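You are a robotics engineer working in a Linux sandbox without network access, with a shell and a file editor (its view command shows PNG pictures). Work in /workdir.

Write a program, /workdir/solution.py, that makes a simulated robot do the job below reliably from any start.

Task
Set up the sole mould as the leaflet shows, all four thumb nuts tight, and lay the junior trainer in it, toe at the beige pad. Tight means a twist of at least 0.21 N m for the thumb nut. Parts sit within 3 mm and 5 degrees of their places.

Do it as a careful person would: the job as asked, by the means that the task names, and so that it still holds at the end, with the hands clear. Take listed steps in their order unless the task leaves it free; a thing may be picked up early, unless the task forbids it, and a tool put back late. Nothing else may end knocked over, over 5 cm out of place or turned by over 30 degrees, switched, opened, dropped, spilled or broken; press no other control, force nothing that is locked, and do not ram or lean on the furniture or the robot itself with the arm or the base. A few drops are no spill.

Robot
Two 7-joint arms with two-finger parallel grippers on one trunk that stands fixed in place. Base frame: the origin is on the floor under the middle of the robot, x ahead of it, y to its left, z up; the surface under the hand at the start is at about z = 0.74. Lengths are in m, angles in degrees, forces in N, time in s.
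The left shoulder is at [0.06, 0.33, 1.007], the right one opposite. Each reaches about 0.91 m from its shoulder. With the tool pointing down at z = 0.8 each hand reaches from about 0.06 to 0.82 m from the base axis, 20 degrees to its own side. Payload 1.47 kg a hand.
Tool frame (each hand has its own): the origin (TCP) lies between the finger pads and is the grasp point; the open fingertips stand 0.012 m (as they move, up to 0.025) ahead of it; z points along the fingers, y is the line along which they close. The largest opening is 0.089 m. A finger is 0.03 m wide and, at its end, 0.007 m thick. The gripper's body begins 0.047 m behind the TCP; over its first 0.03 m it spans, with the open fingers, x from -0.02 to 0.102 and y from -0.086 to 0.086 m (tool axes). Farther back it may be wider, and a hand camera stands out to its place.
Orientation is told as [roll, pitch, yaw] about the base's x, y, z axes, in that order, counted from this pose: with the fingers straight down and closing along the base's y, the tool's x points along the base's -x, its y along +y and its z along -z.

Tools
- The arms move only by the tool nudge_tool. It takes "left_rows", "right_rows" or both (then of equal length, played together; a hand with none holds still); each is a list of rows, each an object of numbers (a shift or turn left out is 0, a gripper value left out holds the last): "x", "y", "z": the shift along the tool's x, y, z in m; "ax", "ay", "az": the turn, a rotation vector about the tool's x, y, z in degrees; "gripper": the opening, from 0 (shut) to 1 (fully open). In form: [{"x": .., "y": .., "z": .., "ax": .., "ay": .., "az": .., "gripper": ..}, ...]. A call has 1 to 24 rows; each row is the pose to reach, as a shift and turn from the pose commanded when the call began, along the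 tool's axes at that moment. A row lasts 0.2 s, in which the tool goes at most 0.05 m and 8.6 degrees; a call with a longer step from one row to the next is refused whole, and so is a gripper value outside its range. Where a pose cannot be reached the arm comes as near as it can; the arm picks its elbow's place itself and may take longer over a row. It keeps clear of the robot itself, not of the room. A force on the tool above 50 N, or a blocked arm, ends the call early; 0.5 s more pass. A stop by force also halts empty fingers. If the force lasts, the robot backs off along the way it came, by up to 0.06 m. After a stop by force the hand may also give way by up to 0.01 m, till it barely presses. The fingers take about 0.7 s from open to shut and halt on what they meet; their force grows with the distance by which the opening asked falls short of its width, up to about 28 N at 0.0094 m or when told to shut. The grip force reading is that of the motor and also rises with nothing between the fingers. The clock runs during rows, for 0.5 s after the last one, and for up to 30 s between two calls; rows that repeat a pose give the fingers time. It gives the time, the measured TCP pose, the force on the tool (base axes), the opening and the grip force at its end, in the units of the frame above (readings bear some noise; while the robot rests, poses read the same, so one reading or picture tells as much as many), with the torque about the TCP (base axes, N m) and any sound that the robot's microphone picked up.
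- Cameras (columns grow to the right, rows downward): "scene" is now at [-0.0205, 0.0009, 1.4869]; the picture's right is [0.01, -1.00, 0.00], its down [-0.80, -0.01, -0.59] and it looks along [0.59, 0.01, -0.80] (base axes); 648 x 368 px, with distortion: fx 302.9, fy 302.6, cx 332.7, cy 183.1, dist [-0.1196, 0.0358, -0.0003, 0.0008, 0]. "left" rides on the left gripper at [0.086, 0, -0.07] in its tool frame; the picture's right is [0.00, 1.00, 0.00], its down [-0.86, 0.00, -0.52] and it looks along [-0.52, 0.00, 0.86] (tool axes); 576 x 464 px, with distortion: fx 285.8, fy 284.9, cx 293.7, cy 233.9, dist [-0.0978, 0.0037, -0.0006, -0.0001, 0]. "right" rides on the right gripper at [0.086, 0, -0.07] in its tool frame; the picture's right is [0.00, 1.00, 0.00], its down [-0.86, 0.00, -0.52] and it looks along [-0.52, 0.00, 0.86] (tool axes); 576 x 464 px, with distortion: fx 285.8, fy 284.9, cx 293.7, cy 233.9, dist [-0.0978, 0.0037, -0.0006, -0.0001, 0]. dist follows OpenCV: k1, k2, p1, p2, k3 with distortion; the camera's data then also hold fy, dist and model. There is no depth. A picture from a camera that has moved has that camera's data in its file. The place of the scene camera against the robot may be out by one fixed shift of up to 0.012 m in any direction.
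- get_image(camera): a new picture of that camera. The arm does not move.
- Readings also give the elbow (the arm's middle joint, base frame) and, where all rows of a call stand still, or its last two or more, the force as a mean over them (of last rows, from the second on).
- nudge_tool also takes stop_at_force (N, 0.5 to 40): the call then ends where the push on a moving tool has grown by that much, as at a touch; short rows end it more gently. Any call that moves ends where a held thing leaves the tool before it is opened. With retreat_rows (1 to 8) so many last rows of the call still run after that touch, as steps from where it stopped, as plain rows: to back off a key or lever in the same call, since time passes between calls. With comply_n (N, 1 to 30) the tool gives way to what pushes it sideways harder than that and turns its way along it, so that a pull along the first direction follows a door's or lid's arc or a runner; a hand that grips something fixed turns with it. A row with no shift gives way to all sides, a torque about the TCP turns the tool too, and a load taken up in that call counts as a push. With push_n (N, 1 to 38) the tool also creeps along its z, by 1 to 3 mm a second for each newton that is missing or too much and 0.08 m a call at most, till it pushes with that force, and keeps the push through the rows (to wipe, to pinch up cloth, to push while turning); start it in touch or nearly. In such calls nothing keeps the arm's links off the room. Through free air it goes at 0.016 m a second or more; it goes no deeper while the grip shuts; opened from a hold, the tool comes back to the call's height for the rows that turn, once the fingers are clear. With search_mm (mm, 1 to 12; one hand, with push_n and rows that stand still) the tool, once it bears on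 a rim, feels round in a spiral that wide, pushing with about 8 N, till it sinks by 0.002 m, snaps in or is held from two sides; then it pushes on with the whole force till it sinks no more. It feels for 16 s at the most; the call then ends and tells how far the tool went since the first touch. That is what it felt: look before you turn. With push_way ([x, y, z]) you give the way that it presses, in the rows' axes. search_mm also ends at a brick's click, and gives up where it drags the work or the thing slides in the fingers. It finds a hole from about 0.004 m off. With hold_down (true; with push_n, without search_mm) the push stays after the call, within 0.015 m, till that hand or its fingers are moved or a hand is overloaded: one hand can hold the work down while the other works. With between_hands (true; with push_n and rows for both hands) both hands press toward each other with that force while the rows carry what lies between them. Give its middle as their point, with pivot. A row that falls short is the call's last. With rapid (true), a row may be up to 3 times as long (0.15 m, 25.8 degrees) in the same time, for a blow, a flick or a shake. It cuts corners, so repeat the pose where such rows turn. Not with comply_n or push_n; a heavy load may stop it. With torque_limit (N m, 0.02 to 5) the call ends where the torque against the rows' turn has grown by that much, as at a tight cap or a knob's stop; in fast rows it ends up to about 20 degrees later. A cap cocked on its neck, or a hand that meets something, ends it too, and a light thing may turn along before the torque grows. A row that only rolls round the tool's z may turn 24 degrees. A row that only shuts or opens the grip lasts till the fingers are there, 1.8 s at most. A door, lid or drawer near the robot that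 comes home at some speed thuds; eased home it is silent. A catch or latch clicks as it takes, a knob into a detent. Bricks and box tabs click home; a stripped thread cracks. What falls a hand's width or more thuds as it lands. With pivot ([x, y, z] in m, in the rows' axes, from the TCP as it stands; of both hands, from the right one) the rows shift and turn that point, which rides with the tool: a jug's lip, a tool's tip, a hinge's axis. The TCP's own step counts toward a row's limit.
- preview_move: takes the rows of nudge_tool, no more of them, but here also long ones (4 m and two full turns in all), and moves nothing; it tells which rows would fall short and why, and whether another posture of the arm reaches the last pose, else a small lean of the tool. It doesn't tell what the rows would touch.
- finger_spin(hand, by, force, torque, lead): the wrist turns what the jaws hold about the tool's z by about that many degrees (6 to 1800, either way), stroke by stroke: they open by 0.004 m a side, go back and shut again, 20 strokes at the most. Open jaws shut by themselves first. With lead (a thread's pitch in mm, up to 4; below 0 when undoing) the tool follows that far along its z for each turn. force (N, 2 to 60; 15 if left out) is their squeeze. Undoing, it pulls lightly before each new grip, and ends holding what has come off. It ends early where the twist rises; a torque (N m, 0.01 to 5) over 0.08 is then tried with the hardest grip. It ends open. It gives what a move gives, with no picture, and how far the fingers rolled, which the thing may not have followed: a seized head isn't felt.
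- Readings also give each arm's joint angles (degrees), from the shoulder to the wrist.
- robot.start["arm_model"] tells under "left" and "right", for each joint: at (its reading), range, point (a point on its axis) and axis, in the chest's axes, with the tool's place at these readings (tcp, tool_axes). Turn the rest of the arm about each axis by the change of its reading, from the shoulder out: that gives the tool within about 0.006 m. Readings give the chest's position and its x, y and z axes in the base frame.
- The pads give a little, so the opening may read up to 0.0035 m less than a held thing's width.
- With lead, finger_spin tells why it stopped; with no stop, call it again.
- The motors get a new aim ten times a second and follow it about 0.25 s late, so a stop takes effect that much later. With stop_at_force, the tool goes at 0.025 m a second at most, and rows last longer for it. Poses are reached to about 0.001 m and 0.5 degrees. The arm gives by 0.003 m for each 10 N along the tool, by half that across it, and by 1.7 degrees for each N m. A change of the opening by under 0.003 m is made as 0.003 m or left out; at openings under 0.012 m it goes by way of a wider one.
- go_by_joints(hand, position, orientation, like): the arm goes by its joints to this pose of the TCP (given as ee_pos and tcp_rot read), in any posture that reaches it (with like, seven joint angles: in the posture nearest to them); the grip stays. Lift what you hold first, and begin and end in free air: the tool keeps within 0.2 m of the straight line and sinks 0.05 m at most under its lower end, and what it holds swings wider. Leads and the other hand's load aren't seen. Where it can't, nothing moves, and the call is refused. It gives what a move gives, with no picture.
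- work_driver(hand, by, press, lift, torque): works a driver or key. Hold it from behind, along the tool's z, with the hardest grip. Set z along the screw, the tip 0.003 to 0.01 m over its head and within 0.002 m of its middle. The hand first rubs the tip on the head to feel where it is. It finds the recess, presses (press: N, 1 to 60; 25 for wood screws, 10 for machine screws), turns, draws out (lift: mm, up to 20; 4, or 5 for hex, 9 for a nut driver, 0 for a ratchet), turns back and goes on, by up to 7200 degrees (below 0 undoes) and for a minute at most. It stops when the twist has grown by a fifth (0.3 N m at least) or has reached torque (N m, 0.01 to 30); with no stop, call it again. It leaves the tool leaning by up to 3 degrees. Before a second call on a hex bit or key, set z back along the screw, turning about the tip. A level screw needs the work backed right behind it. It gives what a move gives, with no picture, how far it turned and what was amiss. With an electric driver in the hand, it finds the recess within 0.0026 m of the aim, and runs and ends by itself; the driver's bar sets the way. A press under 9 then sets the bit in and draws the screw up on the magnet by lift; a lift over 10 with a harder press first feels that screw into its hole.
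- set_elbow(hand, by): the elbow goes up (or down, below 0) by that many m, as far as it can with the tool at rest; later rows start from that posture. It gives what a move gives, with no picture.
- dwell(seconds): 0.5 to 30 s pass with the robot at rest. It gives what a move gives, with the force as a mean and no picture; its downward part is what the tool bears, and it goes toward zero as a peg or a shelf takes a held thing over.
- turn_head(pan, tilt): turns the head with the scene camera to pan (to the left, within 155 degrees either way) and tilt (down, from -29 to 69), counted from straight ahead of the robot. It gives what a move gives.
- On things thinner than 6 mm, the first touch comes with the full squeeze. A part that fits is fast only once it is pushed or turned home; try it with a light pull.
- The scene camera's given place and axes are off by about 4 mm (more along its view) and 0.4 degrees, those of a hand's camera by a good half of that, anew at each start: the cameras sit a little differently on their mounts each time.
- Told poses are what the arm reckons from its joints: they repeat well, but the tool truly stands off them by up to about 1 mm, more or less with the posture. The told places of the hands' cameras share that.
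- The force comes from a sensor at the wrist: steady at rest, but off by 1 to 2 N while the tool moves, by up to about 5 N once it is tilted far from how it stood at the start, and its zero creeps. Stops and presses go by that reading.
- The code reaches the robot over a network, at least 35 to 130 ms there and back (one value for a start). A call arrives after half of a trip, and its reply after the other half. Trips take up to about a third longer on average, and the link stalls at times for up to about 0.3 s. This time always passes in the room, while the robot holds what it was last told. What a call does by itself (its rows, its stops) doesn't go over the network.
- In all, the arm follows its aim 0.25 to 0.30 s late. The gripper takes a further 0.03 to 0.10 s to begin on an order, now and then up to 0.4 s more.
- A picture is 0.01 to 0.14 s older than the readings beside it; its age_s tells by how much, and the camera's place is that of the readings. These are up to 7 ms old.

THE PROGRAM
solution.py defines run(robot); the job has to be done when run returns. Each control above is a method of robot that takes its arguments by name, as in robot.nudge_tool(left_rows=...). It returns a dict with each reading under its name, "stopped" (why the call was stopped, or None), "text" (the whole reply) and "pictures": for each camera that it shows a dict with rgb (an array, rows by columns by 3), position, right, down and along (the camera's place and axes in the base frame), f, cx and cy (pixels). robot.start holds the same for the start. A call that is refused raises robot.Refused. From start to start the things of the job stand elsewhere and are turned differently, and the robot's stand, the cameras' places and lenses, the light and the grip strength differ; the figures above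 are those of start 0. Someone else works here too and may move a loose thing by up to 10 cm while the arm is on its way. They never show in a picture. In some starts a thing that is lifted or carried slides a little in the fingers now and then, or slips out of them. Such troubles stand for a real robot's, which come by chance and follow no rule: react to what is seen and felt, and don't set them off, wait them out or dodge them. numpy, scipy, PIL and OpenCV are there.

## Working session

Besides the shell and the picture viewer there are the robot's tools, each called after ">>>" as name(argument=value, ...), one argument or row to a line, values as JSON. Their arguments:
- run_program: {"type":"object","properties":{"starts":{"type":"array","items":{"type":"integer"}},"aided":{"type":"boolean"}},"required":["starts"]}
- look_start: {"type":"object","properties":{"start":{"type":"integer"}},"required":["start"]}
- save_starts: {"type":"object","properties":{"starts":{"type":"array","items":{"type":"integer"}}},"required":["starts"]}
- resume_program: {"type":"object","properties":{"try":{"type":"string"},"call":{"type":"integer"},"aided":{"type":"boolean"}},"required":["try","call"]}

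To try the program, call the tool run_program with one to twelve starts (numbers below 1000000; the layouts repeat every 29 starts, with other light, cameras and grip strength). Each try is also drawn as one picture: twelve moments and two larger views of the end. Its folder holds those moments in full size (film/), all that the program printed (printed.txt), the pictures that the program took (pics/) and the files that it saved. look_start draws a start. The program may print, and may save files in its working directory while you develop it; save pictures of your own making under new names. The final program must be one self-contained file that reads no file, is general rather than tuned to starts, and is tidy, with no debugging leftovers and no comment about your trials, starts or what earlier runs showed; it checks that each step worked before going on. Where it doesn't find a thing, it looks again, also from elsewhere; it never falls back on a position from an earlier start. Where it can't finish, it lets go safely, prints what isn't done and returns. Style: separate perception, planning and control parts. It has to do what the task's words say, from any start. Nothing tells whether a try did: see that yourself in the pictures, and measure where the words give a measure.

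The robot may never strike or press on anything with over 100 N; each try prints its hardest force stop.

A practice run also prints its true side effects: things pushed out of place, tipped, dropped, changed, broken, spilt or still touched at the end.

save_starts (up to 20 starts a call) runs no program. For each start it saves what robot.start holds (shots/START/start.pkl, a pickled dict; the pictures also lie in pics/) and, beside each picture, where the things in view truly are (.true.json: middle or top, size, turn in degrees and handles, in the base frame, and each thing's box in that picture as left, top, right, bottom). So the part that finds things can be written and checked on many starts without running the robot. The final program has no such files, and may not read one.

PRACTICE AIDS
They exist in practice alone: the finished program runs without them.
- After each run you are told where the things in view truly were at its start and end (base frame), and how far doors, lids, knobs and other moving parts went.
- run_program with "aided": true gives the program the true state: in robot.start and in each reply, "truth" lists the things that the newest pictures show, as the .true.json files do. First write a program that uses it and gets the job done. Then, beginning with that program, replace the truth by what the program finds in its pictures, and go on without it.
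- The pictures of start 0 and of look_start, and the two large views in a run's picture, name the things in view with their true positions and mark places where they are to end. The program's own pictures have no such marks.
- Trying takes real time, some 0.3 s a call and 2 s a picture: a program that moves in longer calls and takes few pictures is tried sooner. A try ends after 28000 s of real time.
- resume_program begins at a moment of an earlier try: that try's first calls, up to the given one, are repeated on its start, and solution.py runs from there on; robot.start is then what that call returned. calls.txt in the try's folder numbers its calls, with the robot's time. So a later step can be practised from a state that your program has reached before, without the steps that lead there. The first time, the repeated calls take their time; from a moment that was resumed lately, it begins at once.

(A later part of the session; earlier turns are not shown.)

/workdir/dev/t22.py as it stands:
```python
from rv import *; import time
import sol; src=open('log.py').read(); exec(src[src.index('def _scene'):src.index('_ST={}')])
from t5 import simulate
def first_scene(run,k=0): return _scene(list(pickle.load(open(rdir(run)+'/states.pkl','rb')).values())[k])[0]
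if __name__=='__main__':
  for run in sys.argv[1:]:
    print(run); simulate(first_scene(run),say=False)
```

```bash
cd /workdir/dev; cat parts/f_control.py; cat drop.py x_few.py skip.py log.py
```

```text
# ======================================================================================
# Control
# ======================================================================================

ROW_NAMES = ("x", "y", "z", "ax", "ay", "az")
MOST_ROWS = 24
TOUCH = 4.5             # N, ends a guarded move
FULL_TORQUE = 0.32      # N m, leaves a margin over what counts as tight
PROOF_TORQUES = (0.28, 0.26, 0.24, 0.22, 0.22, 0.21, 0.21, 0.21)     # for fingers that slip before that


class Mishap(Exception):
    """A step went wrong in a way that a new look and another try may put right."""


class Arm:
    """One arm with its gripper and camera."""

    def __init__(self, robot, hand):
        self.robot, self.hand, self.readings = robot, hand, robot.start
        self.aim = self.pose          # the pose last commanded
        self.mount = np.eye(4)        # the camera's true pose against its told one
        self.table_colour = None

    def reading(self, name):
        return np.asarray(self.readings[f"{self.hand}_{name}"], float)

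    @property
    def pose(self):
        rotation = Rotation.from_euler("xyz", self.reading("tcp_rot"), degrees=True).as_matrix()
        return make_pose(self.reading("ee_pos"), rotation @ HAND_DOWN)

    @property
    def opening(self):
        return float(self.reading("gripper_width"))

    @property
    def gripping(self):
        """Whether there is anything between fingers that were told to shut."""
        return self.opening > 0.004

    @property
    def roll(self):
        """The wrist's roll, counted on the same side of its seam as the last joint."""
        joint = -side_of(self.hand) * self.reading("joint angles")[6]
        return joint + wrap(posture(self.hand, self.aim)[2] - joint)

    def twist(self, point):
        """The torque on the tool about the upright line through the point."""
        return (self.reading("ft_torque") + np.cross(self.pose[:3, 3] - point, self.reading("force")))[2]

    def look(self):
        picture = self.robot.get_image(camera=self.hand)["pictures"][self.hand]
        return View(picture, self.opening, self.mount, self.table_colour)

    def look_from(self, pose):
        self.move(pose)
        return self.look()

    def _rows(self, poses, opening):
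        steps = [inverse(self.aim) @ pose for pose in poses]
        rows = [dict(zip(ROW_NAMES, np.r_[step[:3, 3], turn_vector(step)].tolist())) for step in steps]
        if opening is not None:
            for row, width in zip(rows, np.broadcast_to(opening, len(rows))):
                row["gripper"] = float(np.clip(width / FULL_OPENING, 0, 1))
        return {f"{self.hand}_rows": rows}

    def follow(self, poses, opening=None, **options):
        """Plays the poses as rows and tells whether the tool got to the last."""
        for first in range(0, len(poses), MOST_ROWS):
            batch = poses[first:first + MOST_ROWS]
            self.readings = self.robot.nudge_tool(**self._rows(batch, opening), **options)
            if self.readings["stopped"]:
                self.aim = self.pose
                return False
            distance, angle = gap(self.pose, batch[-1])
            self.aim = blend(batch[-1], self.pose, 0.3 / max(1, distance / 0.002))
            if distance > 0.008 or angle > 4:
                return False
        return True

    def move(self, *goals, opening=None):
        return self.follow(sweep(self.hand, [self.aim, *goals], self.roll), opening)

    def slide(self, goal, step, opening=None, **options):
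        """A straight move in rows no longer than the step."""
        return self.follow(line(self.aim, goal, step), opening, **options)

    def feel(self, goal, step, force=TOUCH):
        """A straight move that ends at a touch."""
        return self.slide(goal, step, stop_at_force=force)

    def grip(self, opening):
        self.follow([self.aim], opening)

    def travel(self, goal, points, obstacles, opening=None):
        """Takes the points on the tool over the obstacles to the goal."""
        if not self.follow(route(self.hand, self.aim, goal, self.roll, points, obstacles), opening):
            raise Mishap(f"the {self.hand} arm did not get through ({self.readings['stopped']})")

    def lift_elbow(self):
        """In free air, brings an elbow that has swung far aside back over the arm."""
        joints = self.reading("joint angles")
        if abs(joints[2]) > 55:
            offset = self.pose[:3, 3] - SHOULDERS[self.hand]
            inward = -side_of(self.hand) * np.degrees(np.arctan2(offset[1], offset[0]))
            with suppress(self.robot.Refused):
                self.readings = self.robot.go_by_joints(
                    hand=self.hand, position=self.reading("ee_pos").tolist(),
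                    orientation=self.reading("tcp_rot").tolist(), like=[inward, 0, 0, 90, 0, 80, 0])
                self.aim = self.pose


class Load:
    """A thing in an arm's grip."""

    def __init__(self, arm, plan):
        self.arm, self.plan, self.thing, self.shape = arm, plan, plan.thing, plan.thing.shape
        self.width = arm.opening if plan.grip.skew else plan.grip.width
        miss = inverse(arm.pose) @ plan.pick      # closing fingers take up all of it but that along the pads
        miss = make_pose(miss[:3, 3] * (1, 0, 1), turn(turn_vector(miss) * (0, 1, 0)))
        self.hold = self.taken = miss @ inverse(plan.grip.pose)       # the thing's pose in the tool frame

    @property
    def pose(self):
        return self.arm.pose @ self.hold

    @property
    def held(self):
        tolerance = 0.004 + (0.3 if self.shape.soft else 0.15) * self.width
        return self.arm.gripping and abs(self.arm.opening - self.width) < tolerance

    @property
    def grip(self):
        return Grip(inverse(self.hold), self.width)

    @property
    def points(self):
        return np.vstack([gripper_points(self.width), apply(self.hold, self.shape.hull)])

    def tool_for(self, pose):
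        return pose @ inverse(self.hold)

    def measure(self):
        """Sees how the thing sits between the fingers, and tells whether it has slid far."""
        tool, squash = self.arm.pose, max(99 - 100 * self.arm.opening / self.width, 0)
        self.thing.pose, view = self.pose, self.arm.look()
        if not self.held:
            raise Mishap(f"the {self.shape.name} has slipped")
        if self.shape.swings:
            if not -3 < find_swing(self.shape, self.pose, tool, view, squash) < 25:
                raise Mishap(f"the {self.shape.name} hangs askew")
            return False
        seen, slid = find_held(self.shape, tool @ self.taken, tool, view, squash)
        if seen.support < 0.4:
            raise Mishap(f"the {self.shape.name} is not in the fingers as it was taken")
        far = stray(self.shape, seen.pose, self.pose) > 0.004
        self.hold, self.thing.pose = inverse(tool) @ seen.pose, seen.pose
        if slid:
            self.taken = self.hold
        return far

    def carry(self, tool, obstacles):
        """Takes the tool to a place above this pose from which it can go straight down."""
        points = self.points
        self.arm.travel(lifted_clear(self.arm.hand, tool, points, obstacles), points, obstacles)

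    def lower(self, goal, entry):
        """Lowers the thing along its guides, giving way to them, and tells how high above the goal it ends."""
        arm, idle, stalls = self.arm, self.arm.reading("force"), 0
        while True:
            before = self.pose[2, 3] - goal[2, 3]
            arm.follow([raised(arm.aim, z - before) for z in descent(before, entry)], stop_at_force=TOUCH)
            height, push = self.pose[2, 3] - goal[2, 3], (arm.reading("force") - idle) * (1, 1, 0)
            stalls += before - height < 0.003
            if stalls == 3 or not self.held or not max(1.8, self.shape.give) * MM < height < entry:
                return height
            arm.slide(shifted(arm.aim, unit(push) * 0.0007 * min(np.linalg.norm(push), 1) + UP * 0.001), 0.002)

    def insert(self, goal, entry):
        """Puts the thing over its guides and down; where it lands on them, it tries a little aside."""
        across = self.tool_for(goal)[:3, 1]
        along = np.cross(across, UP)
        for x, y in ((0, 0), (1, 0), (-1, 0), (0, 1), (0, -1), (2, 0), (-2, 0), (0, 0)):
            aside = 0.0011 * (x * along + y * across)
            self.arm.slide(self.tool_for(shifted(goal, aside + UP * (entry + HOVER))), 0.01)
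            height = self.lower(goal, entry)
            self.measure()
            if max(height, stray(self.shape, self.pose, goal) - 0.002) < max(entry - 0.005, 0.003):
                return
            if height > entry + 0.004:
                break
            self.arm.slide(raised(self.arm.aim, entry + HOVER - height), 0.01)
        raise Mishap(f"the {self.shape.name} does not go in")

    def let_go(self):
        """Opens the fingers a little and draws them straight up."""
        self.arm.grip(max(self.width, self.arm.opening) + self.shape.slack * MM)
        self.arm.slide(within_reach(self.arm.hand, raised(self.arm.aim, 0.045)), 0.015)


class Spinner:
    """Turns a nut down its stud with the fingers."""

    def __init__(self, arm, stud, strokes, turned):
        self.arm, self.strokes, self.opening = arm, strokes, strokes.grip.width + 0.008
        self.stud = stud @ flat_pose(0, 0, 0, strokes.heading)
        self.angle = 0.0        # of the hand, from the start of a stroke
        self.turned = turned    # of the nut, in all

    def nut_pose(self, further=0.0):
        sunk = min((self.turned + further) / 360 * THREAD_PITCH, (THREAD_START - NUT_DOWN) * MM)
        return raised(self.stud, -sunk)

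    def tool_at(self, angle, further=0.0):
        return self.nut_pose(further) @ flat_pose(0, 0, 0, -angle) @ self.strokes.grip.pose

    def _swing(self, by, gripping, pace, **options):
        """Turns the hand about the stud at so many degrees a row and tells whether it got all the way."""
        pace = min(pace, 7.5) if self.strokes.grip.lean else pace
        steps = np.linspace(0, by, int(abs(by) / pace) + 2)[1:]
        done = self.arm.follow([self.tool_at(self.angle + step, step * gripping) for step in steps],
                               rapid=bool(pace > 8), **options)
        reached = -yaw_of(inverse(self.stud) @ self.arm.aim @ inverse(self.strokes.grip.pose))
        made = by / 2 + wrap(reached - self.angle - by / 2)
        self.angle += made
        self.turned += made * gripping
        return done

    def _new_grip(self, back, squeeze):
        """Opens, goes back by this angle and closes again; gives the torque that the closing has put on."""
        self.arm.grip(self.opening)
        self._swing(-back, gripping=False, pace=20)
        idle = self.arm.twist(self.stud[:3, 3])
        self.arm.grip(squeeze)
        return self.arm.twist(self.stud[:3, 3]) - idle

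    def _meets(self, torque):
        """A slow stroke with the hardest grip, which tells whether the nut stood against this torque.

        Fingers that slip open while they still turn: at rest on a corner they would twist the nut back.
        """
        limit = max(torque - self._new_grip(self.angle, 0), 0.1)
        self._swing(61, gripping=True, pace=3, opening=[0] * 16 + [self.opening] * 5, torque_limit=float(limit))
        return "torque" in (self.arm.readings["stopped"] or "") and self.arm.gripping

    def engage(self):
        return self.arm.feel(self.tool_at(0.0), 0.004)

    def run_down(self):
        """Turns with a light grip, going back by whole flats, until the nut bears on the plate."""
        while self.turned < 3600:
            self._new_grip(30 * ((self.angle + 5) // 30), self.strokes.grip.width - 0.006)
            free = self._swing(self.strokes.length - self.angle, gripping=True, pace=20, torque_limit=0.1)
            if not free and self.turned > 1500:
                return True
        return False

    def draw_tight(self):
        """Turns on until two fresh grips have met the full torque, or else until the nut is proved tight."""
        met = 0
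        for _ in range(4):
            met += self._meets(FULL_TORQUE)
            if met == 2:
                return True
        proved = any(self._meets(torque) for torque in PROOF_TORQUES)
        return self._meets(FULL_TORQUE) or proved

    def leave(self):
        self.arm.grip(self.opening)
        self.arm.slide(within_reach(self.arm.hand, raised(self.arm.aim, 0.04)), 0.015)


# dev: lets things go in mid-carry to practise the recovery
_MOST=45; _LONG=1500; _PD=globals().get('_PD',0.5); _DONE={}; _RNG=[]
STATIONS_ALL=STATIONS
_search=Job.search
def _search2(self,kind,last_seen=None):
    global STATIONS
    STATIONS=sorted(STATIONS_ALL,key=lambda s:np.linalg.norm(s-last_seen.place))[:2] if last_seen else STATIONS_ALL
    _search(self,kind,last_seen)
Job.search=_search2
_travel=Arm.travel
def _travel2(self,goal,points,obstacles,opening=None):
    job=_S['job']; load=job.load
    if not _RNG: _RNG.append(np.random.default_rng(int(abs(self.robot.start['left_ee_pos'][1])*1e4)+globals().get('_SEED',0)))
    if load and load.plan.seat.entry and _DONE.get(load.plan.seat.shape,-1)<len(job.scene.fitted):
        _DONE[load.plan.seat.shape]=len(job.scene.fitted)
        if _RNG[0].random()<_PD:
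            rows=route(self.hand,self.aim,goal,self.roll,points,obstacles); k=int(_RNG[0].integers(0,len(rows)))
            rows=(rows+rows[-1:]*3)[:k+4]
            if len(rows)>24: self.follow(rows[:-20]); rows=rows[-20:]
            self.follow(rows,[0]*(len(rows)-4)+[load.width+0.012]*4); self.grip(load.width+0.012); self.slide(raised(self.aim,0.03),0.015)
            L('TESTDROP',load.shape.name,'at',(rows[-3]@load.hold)[:3,3]*1000)
            if load.shape.top>0.03: self.slide(raised(self.aim,0.03),0.015)
            raise Mishap('--- test drop')
    _travel(self,goal,points,obstacles,opening)
Arm.travel=_travel2
Job.tighten=lambda self,seat:None
_PD=1.0
def _do(self):
    self.survey()
    for step in (MOULD_STEPS[1][1::2],MOULD_STEPS[3],NUT_SEATS[1:]): self.fill(step)
Job.do=_do
# dev: skip a step that fails so that later ones are seen
_fill=Job.fill
def _fill2(self,step):
    try: _fill(self,step)
    except Stuck as e: L('STUCK',e); print('STUCK',e)
Job.fill=_fill2
# ---- DEV LOGGING (not part of the final program)
import time as _t, pickle as _pk, traceback as _tb, os as _os, base64 as _b64, zlib as _z
np.set_printoptions(precision=2,suppress=True,linewidth=220)
_F=open('log.txt','w'); _S={'n':0,'t':0,'truth':{}, 'job':None}
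def L(*a): print('[%d %.0fs]'%(_S['n'],_S['t']),*a,file=_F,flush=True)
def _pp(P): return '%s yaw %.1f tilt %.1f'%(P[:3,3]*1000,yaw_of(P),tilt_of(P))
def _dd(A,B): return '%s %s'%((B[:3,3]-A[:3,3])*1000,turn_vector(B[:3,:3]@A[:3,:3].T))
class _R:
    def __init__(s,r): s.r=r; s.start=r.start; s.Refused=r.Refused
    def __getattr__(s,name):
        def f(**k):
            try: out=getattr(s.r,name)(**k)
            except s.Refused as e:
                _S['n']+=1; L('REFUSED',name,str(e)[:300]); raise
            _S['n']+=1; _S['t']=out.get('time',_S['t'])
            if name=='get_image':
                _S['last']=out.get('truth')
                for t in out.get('truth') or []:
                    if 'centre' in t: _S['truth'].setdefault(t['name'],[]).append((_S['n'],t['centre'],t.get('yaw'),t.get('tilt')))
            elif name!='preview_move':
                h='left' if 'left_rows' in k or k.get('hand')=='left' else 'right'
                rows=k.get(h+'_rows',[]); snd={a:b for a,b in out.items() if 'sound' in a or 'heard' in a or 'microphone' in a}
                _S['n']>_LONG and _mi(Exception(),'long'); L('   .',name[:5],h[0],len(rows),{a:b for a,b in k.items() if 'rows' not in a and a!='hand'} or '',np.array(out[h+'_ee_pos'])*1000,'F',out[h+'_force'],'T',out[h+'_ft_torque'],'w',out[h+'_gripper_width'],out[h+'_finger_force'],'j',np.round(out[h+'_joint angles']).astype(int),('STOP '+out['stopped'][:150]) if out['stopped'] else '',('SOUND %s'%snd) if snd else '')
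            return out
        return f
_NM={'sole pad':'brown sole pad'}
def _true(sh,P):
    c=apply(P,sh.middle); T=[t for t in _S.get('last') or [] if t['name']==_NM.get(sh.name,sh.kind.name) and 'centre' in t]
    if not T: return ''
    t=min(T,key=lambda t:np.linalg.norm(c-t['centre'])); p=360/max(1,sh.symmetry)
    return 'vs truth %s %.1f tilt %s'%((c-t['centre'])*1000,(yaw_of(P)-t['yaw']+p/2)%p-p/2,t.get('tilt'))
def _wrap(owner,name,post=None,pre=None):
    f=owner[name] if isinstance(owner,dict) else getattr(owner,name)
    def g(*a,**k):
        t=_t.process_time(); c=pre(*a,**k) if pre else None
        r=f(*a,**k)
        if post: post(r,c,_t.process_time()-t,*a,**k)
        return r
    if isinstance(owner,dict): owner[name]=g
    else: setattr(owner,name,g)
_G=globals(); _REC=[]
def _rec(kind,shape,view,**k): _REC.append(dict(kind=kind,n=_S['n'],shape=shape.name,pose=view.pose,told=view.told,colour=view.table_colour,opening=_S['opening'],truth=_S.get('last'),**k))
_wrap(Arm,'look',lambda r,c,dt,arm:(_S.update(opening=arm.opening),r.__dict__.update(n=_S['n'],opening=arm.opening,truth=_S.get('last'))))
_wrap(_G,'find_held',lambda r,c,dt,sh,e,tool,v,q:(_rec('held',sh,v,expected=e,tool=tool,got=r[0].pose),L('  held',sh.name,'SLID' if r[1] else '','sup %.2f shown %.2f'%(r[0].support,r[0].shown),np.array(r[0].warp),'d(tool)',_dd(inverse(tool)@e,inverse(tool)@r[0].pose),_true(sh,r[0].pose),'%.1fs'%dt)))
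_wrap(_G,'find_swing',lambda r,c,dt,sh,e,tool,v,q:(_rec('held',sh,v,expected=e,tool=tool,got=e),L('  swing',r,'squash %.0f'%q,_true(sh,e))))
def _rest(r,c,dt,sh,e,v):
    if _S.get('seats'): return
    _rec('near',sh,v[0],expected=e,got=r.pose if r else e); L('  rest',sh.name,*(('sup %.2f shown %.2f'%(r.support,r.shown),'d',_dd(e,r.pose)) if r else ('NONE',)),'goal',_true(sh,e))
_wrap(_G,'find_resting',_rest)
def _lost(r,c,dt,kind,views,near,known,guess=None):
    _REC.append(dict(kind='lost',n=_S['n'],shape=kind.name,views=[dict(n=v.n,pose=v.pose,told=v.told,colour=v.table_colour,opening=v.opening,truth=v.truth) for v in views],near=near,state=_state(_S['job']),guess=guess and (guess.shape.name,guess.pose),got=r and (r.shape.name,r.pose)))
    _S['last']=sum((v.truth or [] for v in views),[])
    L('  LOST?',kind.name,*((r.shape.name,_pp(r.pose),'sup %.0f'%(100*r.support),_true(r.shape,r.pose)) if r else ('not found near',near*1000)),'%.1fs'%dt)
_wrap(_G,'find_lost',_lost)
_wrap(Scene,'check_up',lambda r,c,dt,s,v,t,f:(_rec('check',t.shape,v,expected=c[0],got=t.pose),L('  check',t.shape.name,'d',_dd(c[0],t.pose),'sup %.2f'%judge(t.shape,t.pose,[v]).support,_true(t.shape,t.pose),'LOST %s'%[x.shape.name for x in c[1] if x not in s.loose] if any(x not in s.loose for x in c[1]) else '','%.1fs'%dt)),lambda s,v,t,f:(t.pose,list(s.loose)))
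_wrap(Scene,'take_in',lambda r,c,dt,s,*a,**k:L('  take_in',[(x.shape.name,_pp(x.pose),round(x.support,2)) for x in s.loose if x not in c] if c else len(s.loose),'missing',{sh.name:s.missing(sh) for sh in STOCK if s.missing(sh)},'%.1fs'%dt),lambda s,*a,**k:list(s.loose))
_wrap(_G,'calibrate',lambda r,c,dt,v,m:L('calib',len(v),r[0][:3,3]*1000,turn_vector(r[0]),_pp(r[1].pose),'%.2f'%r[1].support,'%.1fs'%dt))
def _state(job):
    sc=job.scene; seats_=[s for st in MOULD_STEPS+[NUT_SEATS,TRAINER_SEATS] for s in st]
    odd=lambda t:(t.shape.name,t.shape.colour,t.shape.height,t.shape.outline,t.shape.bulk,t.pose)
    return dict(moulds=sc.moulds,mould=sc.fixtures[0].pose,fix=[odd(t) for t in sc.fixtures[1:]],rails=[odd(t) for t in sc.rails],table=sc.table,
      loose=[(t.shape.name,t.pose) for t in sc.loose],fitted=[(seats_.index(s),t.pose) for s,t in sc.fitted.items()],tight=[seats_.index(s) for s in job.tight],
      arms={h:(a.mount,a.table_colour) for h,a in job.arms.items()})
def _scene(d):
    sc=Scene.__new__(Scene); seats_=[s for st in MOULD_STEPS+[NUT_SEATS,TRAINER_SEATS] for s in st]; m={s.name:s for s in [*STOCK,*FALLEN_OVER,PAD_ON_END]}
    odd=lambda n,c,h,o,b,p:Sighting(Shape(n,c,h,o,bulk=b),p)
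    sc.moulds=d['moulds']; sc.fixtures=[Sighting(MOULD,d['mould'])]+[odd(*x) for x in d['fix']]; sc.rails=[odd(*x) for x in d['rails']]
    sc.table=d['table']; sc.grid=level_grid((0.3,-0.7),(1.0,0.7),0.004,TABLE_Z)
    sc.loose=[Sighting(m[n],p) for n,p in d['loose']]; sc.fitted={seats_[k]:Sighting(seats_[k].shape,p) for k,p in d['fitted']}
    return sc,{seats_[k] for k in d['tight']}
_ST={}; _MV=[]
_wrap(Arm,'_rows',lambda r,c,dt,a,poses,o:_MV.append(dict(n=_S['n']+1,hand=a.hand,aim=a.aim,before=a.pose,last=poses[-1],rows=len(poses),stopped=a.readings['stopped'])))
def _snap(*a,**k):
    _ST[_S['n']]=_state(_S['job']); _pk.dump(_ST,open('states.pkl','wb')); _pk.dump(_REC,open('rec.pkl','wb')); _pk.dump(_MV,open('moves.pkl','wb'))
def _plan(p,c,dt,sc,seats_,*a,**kw):
    if not p: return L('PLAN none',seats_[0].shape.name)
    L('PLAN',p.thing.shape.name,p.hand,'at %s lean %d skew %d cost %.1f open +%.0f'%((p.grip.pose[:2,3]*1000).round(),p.grip.lean,p.grip.skew,p.cost,(p.opening-p.grip.width)*1000),_pp(p.thing.pose),'->',_pp(p.goal),'' if p.seat in seats_ else 'RELAY','%.1fs'%dt)
_wrap(_G,'plan_transfer',_plan,_snap)
_wrap(_G,'plan_strokes',lambda r,c,dt,*a:L('STROKES',[(x.hand,x.grip.lean,int(x.heading),int(x.length)) for x in r],'%.1fs'%dt),_snap)
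_wrap(Load,'lower',lambda r,c,dt,s,g,e:L('  lower from',c,'to %.1f of %.1f'%(r*1000,e*1000),_dd(g,s.pose)),lambda s,g,e:_dd(g,s.pose))
_wrap(Spinner,'_meets',lambda r,c,dt,s,t:L('  meets',t,r,s.arm.readings['stopped'] and s.arm.readings['stopped'][:20]))
_wrap(Spinner,'leave',lambda r,c,dt,s:L('  nut turned %.0f'%s.turned))
class _Abort(BaseException): pass
_MOST=10; _LONG=1200
def _mi(s,*a):
    Exception.__init__(s,*a); L('MISHAP',*a); _S.setdefault('mis',[]).append((_S['n'],a[0][:60]))
    if len(_S['mis'])>_MOST or _S['n']>_LONG: raise _Abort()
Mishap.__init__=_mi
_wrap(Job,'__init__',lambda r,c,dt,s,*a:_S.update(job=s))
_run=run
def run(robot):
    t=_t.time(); L('cpus',_os.cpu_count())
    try: _run(_R(robot))
    except BaseException: L(_tb.format_exc()); print(_tb.format_exc()[-400:])
    if _S['job'].scene: _snap()
    _pk.dump(_S['truth'],open('truth.pkl','wb'))
    L('END'); print('t=%.0f calls %d cpu %.0f'%(_S['t'],_S['n'],_t.process_time()),[(n,m[4:40]) for n,m in _S.get('mis',[])[:8]])
```

```bash
cd /workdir/dev; cat dl.sh lg.sh lv.py; ls /workdir /workdir/tries 2>/dev/null | head -80
```

```text
#!/bin/bash
# dl.sh RUN FROM TO : compact story
./lg.sh $1 ${2:-0} ${3:-9999} | grep -E "PLAN|MISHAP|STUCK|LOST|NONE|TESTDROP|Error" | grep -v "test drop" | sed -E 's/ skew 0//; s/ open \+[0-9]+//; s/ tilt 0\.[0-9]//g; s/sup 0\.([0-9]+)/sup \1/; s/([0-9]+)\.[0-9]*([] ])/\1\2/g; s/\]\.[0-9]/]/; s/ at \[[^]]*\] lean/ L/; s/ -> (\[[^]]*\]) yaw -?[0-9]+/ >\1/; s/(wall|thumb|yellow side|slotted|junior) //g; s/ left / l /; s/ right / r /; s/LOST\? [a-z]+( [a-z]+ (pad|plate))? /? /; s/ shown [0-9.]+//; s/vs truth/Δ/; s/check .*LOST/lost/' | cut -c1-${W:-120}
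#!/bin/bash
# lg.sh RUN FROM TO [all]
f=/workdir/runs/$1/log.txt
awk -F'[][ ]' -v a=$2 -v b=$3 '$2>=a && $2<=b' $f | { if [ -z "$4" ]; then grep -v '    \. '; else cat; fi; } | sed -E 's/ +/ /g; s/\[ /[/g; s/ \]/]/g; s/ [0-9]+s\]/]/; s/ 0\.[0-9]s$//; s/np.float64//g; s/stop_at_force/saf/; s/the force on the tool changed by as much as was asked.*/force/; s/\. nudge/./' | cut -c1-${W:-190}
from t22 import *; from t22 import _scene
def lost(run,n): return [r for r in recs(run) if r['kind']=='lost' and r['n']==n][-1]
def redo(run,r):
    V=[view(run,v) for v in r['views']]; sc=_scene(r['state'])[0]; g=r['guess'] and Sighting(SH[r['guess'][0]],r['guess'][1])
    t=time.time(); s=find_lost(SH[r['shape']],V,r['near'],sc.things,g); return V,s,time.time()-t
def tile(v,c,S,size,half):
    uv=v.project(c[None])[0]; h=half*v.focal[0]/np.linalg.norm(c-v.pose[:3,3]); sc=size/2/h; A=np.array([[sc,0,size/2-uv[0]*sc],[0,sc,size/2-uv[1]*sc]])
    im=cv2.warpAffine(np.clip(v.image,0,255).astype(np.uint8)[...,::-1],A,(size,size),flags=cv2.INTER_CUBIC)
    for s in S:
        P=apply(s.pose,s.shape.edges_from(apply(inverse(s.pose),v.pose[:3,3]))[:,:3])
        for u,w in v.project(P)[v.shows(P)]@A[:,:2].T+A[:,2]: cv2.circle(im,(int(u*16),int(w*16)),11,(0,0,255),-1,16,4)
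    return im
if __name__=='__main__':
    ims=[]; size=int(os.environ.get('SZ',230))
    for a in sys.argv[1:]:
        run,ns=a.split(':')
        for n in ns.split(','):
            r=lost(run,int(n))
            if os.environ.get('REDO'): V,s,dt=redo(run,r); print(run,n,*((s.shape.name,(s.place*1000).round(),round(yaw_of(s.pose)),round(tilt_of(s.pose)),round(s.support,2)) if s else ('none',)),'%.0fs'%dt)
            else: V=[view(run,v) for v in r['views']]; s=r['got'] and Sighting(SH[r['got'][0]],r['got'][1])
            near=s is None or os.environ.get('NEAR'); c=r['near']+UP*.02 if near else apply(s.pose,s.shape.middle); half=float(os.environ.get('H',0)) or (0.15 if near else max(s.shape.extent*1.5,0.035))
            T=[tile(v,c,[s] if s else [],size,half) for v in V]; cv2.putText(T[0],'%s %s'%(run[9:],n),(3,14),0,.5,(255,255,0)); ims+=T
    cv2.imwrite('/workdir/tmp/a.png',mont(ims,int(os.environ.get('C',6))))
/workdir:
dev
pics
runs
shots
solution.py
start0
tmp
```

```bash
cd /workdir/dev; W=190 ./dl.sh 023_start0 236 520 | cut -c1-150 | head -70
```

```text
[237] ? not found near [450 -270 740] 4.2s
[237] STUCK a pad was not found
[237] PLAN nut r L 0 cost 0 [751 -339 739] yaw 0 >[406 30 812].0
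[248] TESTDROP nut at [724 -311 803]
[257] ? nut upside down [801 -327 739] yaw 0 sup 93 Δ [96 -85 -0] -21 tilt 0
[257] PLAN nut upside down r L -32 cost 2 [801 -327 739] yaw 0 >[531 -327 753] tilt 90 RELAY
[271] PLAN nut on its side r L 24 cost 6 [525 -319 740] yaw -150 >[496 212 739] RELAY 10.8s
[286] rest nut on its side NONE goal Δ [-154 462 4] 126 tilt 0
[294] ? nut on its side [512 204 740] yaw -30 sup 86 Δ [-138 454 5] 126 tilt 0
[294] PLAN nut on its side l L -32 cost 5 [512 204 740] yaw -30 >[554 312 749] tilt 90 RELAY
[296] lost ['nut on its side']
[296] MISHAP the nut on its side has been moved
[303] ? nut on its side [512 204 740] yaw -30 sup 93 Δ [-138 454 5] 126 tilt 0
[303] PLAN nut on its side l L -32 cost 5 [512 204 740] yaw -30 >[554 312 749] tilt 90 RELAY
[307] lost ['nut on its side']
[307] MISHAP the nut on its side has been moved
[314] ? nut on its side [512 204 740] yaw -30 sup 92 Δ [-138 454 5] 126 tilt 0
[314] PLAN nut on its side l L -32 cost 5 [512 204 740] yaw -30 >[554 312 749] tilt 90 RELAY
[318] lost ['nut on its side']
[318] MISHAP the nut on its side has been moved
[327] ? nut on its side [512 204 740] yaw -30 sup 94 Δ [-138 454 5] 126 tilt 0
[327] PLAN nut on its side l L -32 cost 5 [512 204 740] yaw -30 >[554 312 749] tilt 90 RELAY
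[329] lost ['nut on its side']
[329] MISHAP the nut on its side has been moved
[336] ? nut on its side [512 204 740] yaw -30 sup 92 Δ [-138 454 5] 126 tilt 0
[336] PLAN nut on its side l L -32 cost 5 [512 204 740] yaw -30 >[554 312 749] tilt 90 RELAY
[340] lost ['nut on its side']
[340] MISHAP the nut on its side has been moved
[347] ? nut on its side [512 203 740] yaw -30 sup 93 Δ [-138 453 4] 126 tilt 0
[347] PLAN nut on its side l L -32 cost 5 [512 203 740] yaw -30 >[554 312 749] tilt 90 RELAY
[349] lost ['nut on its side']
[349] MISHAP the nut on its side has been moved
[358] ? nut on its side [512 204 740] yaw -30 sup 96 Δ [-138 454 5] 126 tilt 0
[358] PLAN nut on its side l L -32 cost 5 [512 204 740] yaw -30 >[554 312 749] tilt 90 RELAY
[362] lost ['nut on its side']
[362] MISHAP the nut on its side has been moved
[369] ? nut on its side [512 204 740] yaw -30 sup 93 Δ [-138 454 5] 126 tilt 0
[369] PLAN nut on its side l L -32 cost 5 [512 204 740] yaw -30 >[554 312 749] tilt 90 RELAY
[373] lost ['nut on its side']
[373] MISHAP the nut on its side has been moved
[380] ? nut on its side [512 204 740] yaw -30 sup 93 Δ [-138 454 4] 126 tilt 0
[380] PLAN nut on its side l L -32 cost 5 [512 204 740] yaw -30 >[554 312 749] tilt 90 RELAY
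[384] lost ['nut on its side']
[384] MISHAP the nut on its side has been moved
[393] ? nut on its side [512 204 740] yaw -29 sup 95 Δ [-138 454 5] 127 tilt 0
[393] PLAN nut on its side l L -32 cost 5 [512 204 740] yaw -29 >[554 312 749] tilt 90 RELAY
[395] lost ['nut on its side']
[395] MISHAP the nut on its side has been moved
[402] ? nut on its side [512 204 740] yaw -30 sup 96 Δ [-138 454 5] 126 tilt 0
[402] PLAN nut on its side l L -32 cost 5 [512 204 740] yaw -30 >[554 312 749] tilt 90 RELAY
[404] lost ['nut on its side']
[404] MISHAP the nut on its side has been moved
[411] ? nut on its side [512 204 740] yaw -30 sup 92 Δ [-138 454 5] 126 tilt 0
[411] PLAN nut on its side l L -32 cost 5 [512 204 740] yaw -30 >[554 312 749] tilt 90 RELAY
[415] lost ['nut on its side']
[415] MISHAP the nut on its side has been moved
[424] ? nut on its side [512 204 740] yaw -30 sup 94 Δ [-138 454 5] 126 tilt 0
[424] PLAN nut on its side l L -32 cost 5 [512 204 740] yaw -30 >[554 312 749] tilt 90 RELAY
[426] lost ['nut on its side']
[426] MISHAP the nut on its side has been moved
[433] ? nut on its side [512 204 740] yaw -30 sup 93 Δ [-138 454 5] 126 tilt 0
[433] PLAN nut on its side l L -32 cost 5 [512 204 740] yaw -30 >[554 312 749] tilt 90 RELAY
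[437] lost ['nut on its side']
[437] MISHAP the nut on its side has been moved
[444] ? nut on its side [512 204 740] yaw -30 sup 93 Δ [-138 454 5] 126 tilt 0
[444] PLAN nut on its side l L -32 cost 5 [512 204 740] yaw -30 >[554 312 749] tilt 90 RELAY
[448] lost ['nut on its side']
[448] MISHAP the nut on its side has been moved
[448] STUCK a nut could not be put in
```

```bash
cd /workdir/dev; cat t22.py | head -40; cat rv.py t31.py; W=175 ./lg.sh 023_start0 286 300; W=190 ./dl.sh 023_start2 0 2000 | cut -c1-130 | tail -32
```

```text
from rv import *; import time
import sol; src=open('log.py').read(); exec(src[src.index('def _scene'):src.index('_ST={}')])
from t5 import simulate
def first_scene(run,k=0): return _scene(list(pickle.load(open(rdir(run)+'/states.pkl','rb')).values())[k])[0]
if __name__=='__main__':
  for run in sys.argv[1:]:
    print(run); simulate(first_scene(run),say=False)
from t_det import *; from mont import mont; import glob, os
np.set_printoptions(precision=2,suppress=True,linewidth=200)
SH={s.name:s for s in list(STOCK)+[MOULD,PAD_ON_END]+FALLEN_OVER}
def rdir(run): return glob.glob(f'/workdir/runs/{run}*')[0] if not os.path.isdir(f'/workdir/runs/{run}') else f'/workdir/runs/{run}'
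def pic(run,n):
    ns=[int(l.split()[0]) for l in open(rdir(run)+'/calls.txt') if 'get_image' in l]
    fs=sorted((f for f in glob.glob(f'{rdir(run)}/pics/*.png') if '/000_' not in f),key=lambda f:int(os.path.basename(f).split('_')[0]))
    f=fs[ns.index(n)-len(ns)]; d=json.load(open(f[:-3]+'json')); d['rgb']=cv2.imread(f)[...,::-1]; return d
def recs(run): return pickle.load(open(f'{rdir(run)}/rec.pkl','rb'))
def view(run,r):
    v=View(pic(run,r['n']),r['opening'],table_colour=r['colour']); v.told=r['told']; v.pose=r['pose']; return v
def crop(v,S,size=330,extra=(),pad=1.5):
    uv=v.project(apply(S[0].pose,S[0].shape.edges[:,:3])); uv=uv[uv[:,0]>-90]; lo,hi=np.maximum(uv.min(0),0),np.minimum(uv.max(0),(576,464))
    c=(lo+hi)/2; h=max((hi-lo).max()/2*pad,30); h=min(h,260); sc=size/2/h
    A=np.array([[sc,0,size/2-c[0]*sc],[0,sc,size/2-c[1]*sc]])
    im=cv2.warpAffine(np.clip(v.image,0,255).astype(np.uint8)[...,::-1],A,(size,size),flags=cv2.INTER_CUBIC)
    for s,col in zip(S,[(0,0,255),(0,255,0),(255,0,255)]):
        e=s.shape.edges_from(apply(inverse(s.pose),v.pose[:3,3]),True); P=apply(s.pose,e[:,:3])
        for u,w in v.project(P)[v.shows(P)]@A[:,:2].T+A[:,2]: cv2.circle(im,(int(u*16),int(w*16)),14,col,-1,16,4)
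    return im
def show(run,ns,size=400,cols=4):
    R={r['n']:r for r in recs(run)}; ims=[]
    for n in ns:
        r=R[n]; v=view(run,r); im=crop(v,[Sighting(SH[r['shape']],r['got']),Sighting(SH[r['shape']],r['expected'])],size)
        cv2.putText(im,'%d %s'%(n,r['kind']),(4,16),0,0.55,(255,255,0),1); ims.append(im)
    cv2.imwrite('/workdir/tmp/a.png',mont(ims,cols))
if __name__=='__main__': show(sys.argv[1],[int(x) for x in sys.argv[2:]],size=int(os.environ.get('SZ',400)),cols=int(os.environ.get('C',4)))
from rv import *
run=sys.argv[1]; ims=[]
for n in sys.argv[2:]:
    im=pic(run,int(n))['rgb'][130:430,130:450,::-1].copy(); im=cv2.resize(im,None,fx=1.25,fy=1.25,interpolation=cv2.INTER_CUBIC); cv2.putText(im,n,(4,16),0,0.55,(255,255,0),1); ims.append(im)
cv2.imwrite('/workdir/tmp/a.png',mont(ims,int(os.environ.get('C',4))))
[286] rest thumb nut on its side NONE goal vs truth [-154.22 462.17 4.61] 126.9 tilt 0
[294] LOST? thumb nut thumb nut on its side [512.36 204.34 740.41] yaw -30.3 tilt 0.0 sup 0.86 shown 1.00 vs truth [-138.64 454.34 5.16] 126.7 tilt 0
[294] PLAN thumb nut on its side left at [0. 18.] lean -32 skew 0 cost 5.7 open +10 [512.36 204.34 740.41] yaw -30.3 tilt 0.0 -> [554.88 312.09 749.] yaw -150.0 tilt 90.0 RELA
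[296] take_in [] missing {'yellow side pad': 1, 'thumb nut': 1}
[296] check thumb nut on its side d [0. 0. 0.] [0. 0. 0.] sup 0.67 vs truth [-138.64 454.34 5.16] 126.7 tilt 0 LOST ['thumb nut on its side']
[296] MISHAP the thumb nut on its side has been moved
[216] ? pad [495 58 808] yaw 100 sup 98 Δ [0 0 0] -0 tilt 0 7.1s
[216] PLAN pad l L 0 cost 0 [495 58 808] yaw 100 >[555 164 758].9
[232] PLAN nut r L 0 cost 0 [686 -187 739] yaw 2 >[406 139 812].0
[244] TESTDROP nut at [584 -69 801]
[253] ? nut [642 -142 741] yaw -0 tilt 10 sup 97 8.0s
[253] PLAN nut r L 0 cost 0 [711 -425 739] yaw -0 >[406 139 812].0
[269] PLAN nut r L 0 cost 0 [708 -255 740] yaw -0 >[406 139 812].0
[280] TESTDROP nut at [406 139 827]
[291] ? nut on its side [673 193 755] yaw 100 tilt 4 sup 65 11.3s
[291] PLAN nut on its side l L 8 cost 8 [673 193 755] yaw 100 tilt 4 >[524 260 740] RELAY 14.2s
[293] lost ['nut on its side']
[293] MISHAP the nut on its side has been moved
[299] ? nut [812 -60 773] yaw 0 tilt 6 sup 69 Δ [169 83 32] 2 tilt 9 9.4s
[299] PLAN nut r L 24 cost 1 [812 -60 773] yaw 0 tilt 6 >[700 72 813].0
[302] lost ['nut']
[302] MISHAP the nut has been moved
[308] ? nut [593 181 775] yaw 0 tilt 23 sup 1 Δ [-50 330 33] 2 tilt 9 7.8s
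[308] PLAN nut r L 8 cost 0 [643 -143 741] yaw -0 tilt 9 >[406 139 812] 19.6s
[324] PLAN nut r L 24 cost 1 [829 -132 740] yaw 0 >[700 72 813] 20.3s
[335] TESTDROP nut at [743 4 827]
[345] ? nut upside down [797 -52 739] yaw 0 sup 89 Δ [390 -192 -73] -28 tilt 0
[345] PLAN nut upside down r L -32 cost 3 [797 -52 739] yaw 0 >[623 -264 754] tilt 90 RELAY 20.1s
[361] PLAN nut on its side r L 24 cost 8 [616 -257 740] yaw -149 >[523 259 739] RELAY 36.6s
[377] rest nut on its side NONE goal 
[385] ? nut [387 47 798] yaw 0 tilt 4 sup 91 Δ [-18 -91 -14] -28 tilt 0 11.8s
[385] PLAN nut l L 0 cost 0 [387 47 798] yaw 0 tilt 4 >[701 73 813] 24.9s
[387] lost ['nut']
[387] MISHAP the nut has been moved
[394] ? nut [565 235 740] yaw -0 sup 66 13.8s
[394] PLAN none nut
[394] PLAN none nut
[394] STUCK no hand can take the nut
```

```bash
cd /workdir/dev; W=190 ./dl.sh 023_start6 296 2000 | cut -c1-130 | uniq -f1 | head -36; echo; W=190 ./dl.sh 023_start9 296 2000 | cut -c1-130 | head -36
```

```text
[300] ? not found near [450 270 740] 1.0s
[300] STUCK a pad was not found
[300] PLAN nut r L 0 cost 0 [749 -301 739] yaw 0 >[407 38 812].1
[312] TESTDROP nut at [464 -17 827]
[322] ? nut [518 -72 782] yaw 2 sup 95 12.2s
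[322] PLAN nut r L 0 cost 1 [518 -72 782] yaw 2 >[407 -21 812] 1.7s
[339] PLAN nut r L 0 cost 0 [685 -288 739] yaw 0 >[407 38 812].1
[350] TESTDROP nut at [432 9 843]
[360] ? nut upside down [447 -54 758] yaw 3 sup 95 12.4s
[360] PLAN nut upside down l L -40 cost 7 [447 -54 758] yaw 3 >[612 -367 753] tilt 90 RELAY
[375] PLAN nut on its side r L -40 cost 4 [607 -361 740] yaw -149 >[554 -220 748] tilt 90 RELAY
[391] rest nut NONE goal 
[397] ? nut upside down [571 -243 740] yaw 0 sup 89
[397] PLAN nut upside down r L -32 cost 2 [571 -243 740] yaw 0 >[612 -368 753] tilt 90 RELAY
[411] rest nut on its side NONE goal 
[417] ? nut on its side [597 -365 740] yaw -149 sup 88
[417] PLAN nut on its side r L -40 cost 7 [597 -365 740] yaw -149 >[554 -220 748] tilt 90 RELAY
[419] MISHAP there is no room for that grip
[419] PLAN nut on its side r L 55 cost 8 [597 -366 739] yaw -150 >[536 -215 748] tilt 89 RELAY
[429] MISHAP the fingers did not close on the nut on its side
[429] PLAN nut on its side r L 48 cost 10 [597 -365 740] yaw -150 >[504 -144 739] RELAY 6.4s
[438] MISHAP the fingers did not close on the nut on its side
[438] PLAN nut on its side r L 40 cost 10 [597 -365 740] yaw -149 >[504 -144 739] RELAY 6.4s
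[452] PLAN nut on its side r L -32 cost 3 [502 -146 739] yaw -121 >[541 -196 748] tilt 89 RELAY
[455] lost ['nut on its side']
[455] MISHAP the nut on its side has been moved
[461] ? nut on its side [502 -146 739] yaw -121 sup 92
[461] PLAN nut on its side r L -32 cost 3 [502 -146 739] yaw -121 >[541 -196 748] tilt 89 RELAY
[465] lost ['nut on its side']
[465] MISHAP the nut on its side has been moved
[471] ? nut on its side [502 -146 739] yaw -121 sup 91
[471] PLAN nut on its side r L -32 cost 3 [502 -146 739] yaw -121 >[541 -196 748] tilt 89 RELAY
[473] lost ['nut on its side']
[473] MISHAP the nut on its side has been moved
[479] ? nut on its side [502 -146 739] yaw -121 sup 91
[479] PLAN nut on its side r L -32 cost 3 [502 -146 739] yaw -121 >[541 -196 748] tilt 89 RELAY

[300] ? not found near [450 0 740] 3.9s
[306] ? not found near [760 0 740] 5.2s
[306] STUCK a pad was not found
[306] PLAN nut r L 0 cost 0 [686 -324 739] yaw 1 >[457 29 813].0
[318] TESTDROP nut at [457 29 827]
[329] ? nut on its side [461 -14 758] yaw 92 tilt 3 sup 92 Δ [0 -0 0] -0 tilt 90 8.6s
[329] PLAN nut on its side l L -8 cost 8 [461 -14 758] yaw 92 tilt 3 >[524 200 740] RELAY 8.8s
[342] PLAN nut on its side l L -32 cost 4 [523 199 740] yaw 179 >[544 286 749] tilt 90 RELAY
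[345] lost ['nut on its side']
[345] MISHAP the nut on its side has been moved
[353] ? nut [662 -39 758] yaw 0 tilt 28 sup 1 Δ [-80 209 16] 59 tilt 0 8.3s
[353] PLAN nut r L 24 cost 2 [662 -39 758] yaw 0 tilt 28 >[457 89 813] 1.2s
[357] lost ['nut']
[357] MISHAP the nut has been moved
[364] ? nut [730 -203 770] yaw -1 tilt 8 sup 58 Δ [-12 49 30] 57 tilt 0 8.4s
[364] PLAN nut r L 0 cost 0 [730 -203 770] yaw -1 tilt 8 >[457 29 813].0
[366] lost ['nut']
[366] MISHAP the nut has been moved
[372] ? nut upside down [526 38 778] yaw 0 tilt 5 sup 62 Δ [3 -161 33] -179 tilt 90 8.9s
[372] PLAN nut upside down l L -32 cost 2 [526 38 778] yaw 0 tilt 5 >[544 287 753] tilt 90 RELAY
[375] lost ['nut upside down']
[375] MISHAP the nut upside down has been moved
[381] ? nut on its side [523 200 740] yaw 179 tilt 2 sup 79 Δ [0 -1 -0] -0 tilt 90 11.1s
[381] PLAN nut on its side r L 8 cost 7 [523 200 740] yaw 179 tilt 2 >[520 200 740] RELAY 13.0s
[395] PLAN nut on its side l L -32 cost 4 [519 200 740] yaw -179 >[544 286 749] tilt 90 RELAY
[398] lost ['nut on its side']
[398] MISHAP the nut on its side has been moved
[404] ? nut on its side [518 199 740] yaw -179 sup 89 Δ [-0 -0 -0] 0 tilt 90
[404] PLAN nut on its side l L -32 cost 4 [518 199 740] yaw -179 >[544 282 749] tilt 90 RELAY
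[417] PLAN nut r L 0 cost 0 [742 -254 739] yaw 5 >[457 89 813].0
[435] PLAN nut l L 0 cost 0 [545 295 740] yaw -0 >[456 29 813].0
[447] TESTDROP nut at [481 105 843]
[456] ? nut upside down [442 203 739] yaw 1 sup 87 Δ [0 -1 -0] 138 tilt 180 12.1s
[456] PLAN nut r L 16 cost 0 [838 -288 740] yaw -0 >[457 29 813] 30.8s
[473] PLAN nut r L 24 cost 1 [861 -212 739] yaw 0 >[751 22 812] 32.6s
[484] TESTDROP nut at [751 22 827]
```

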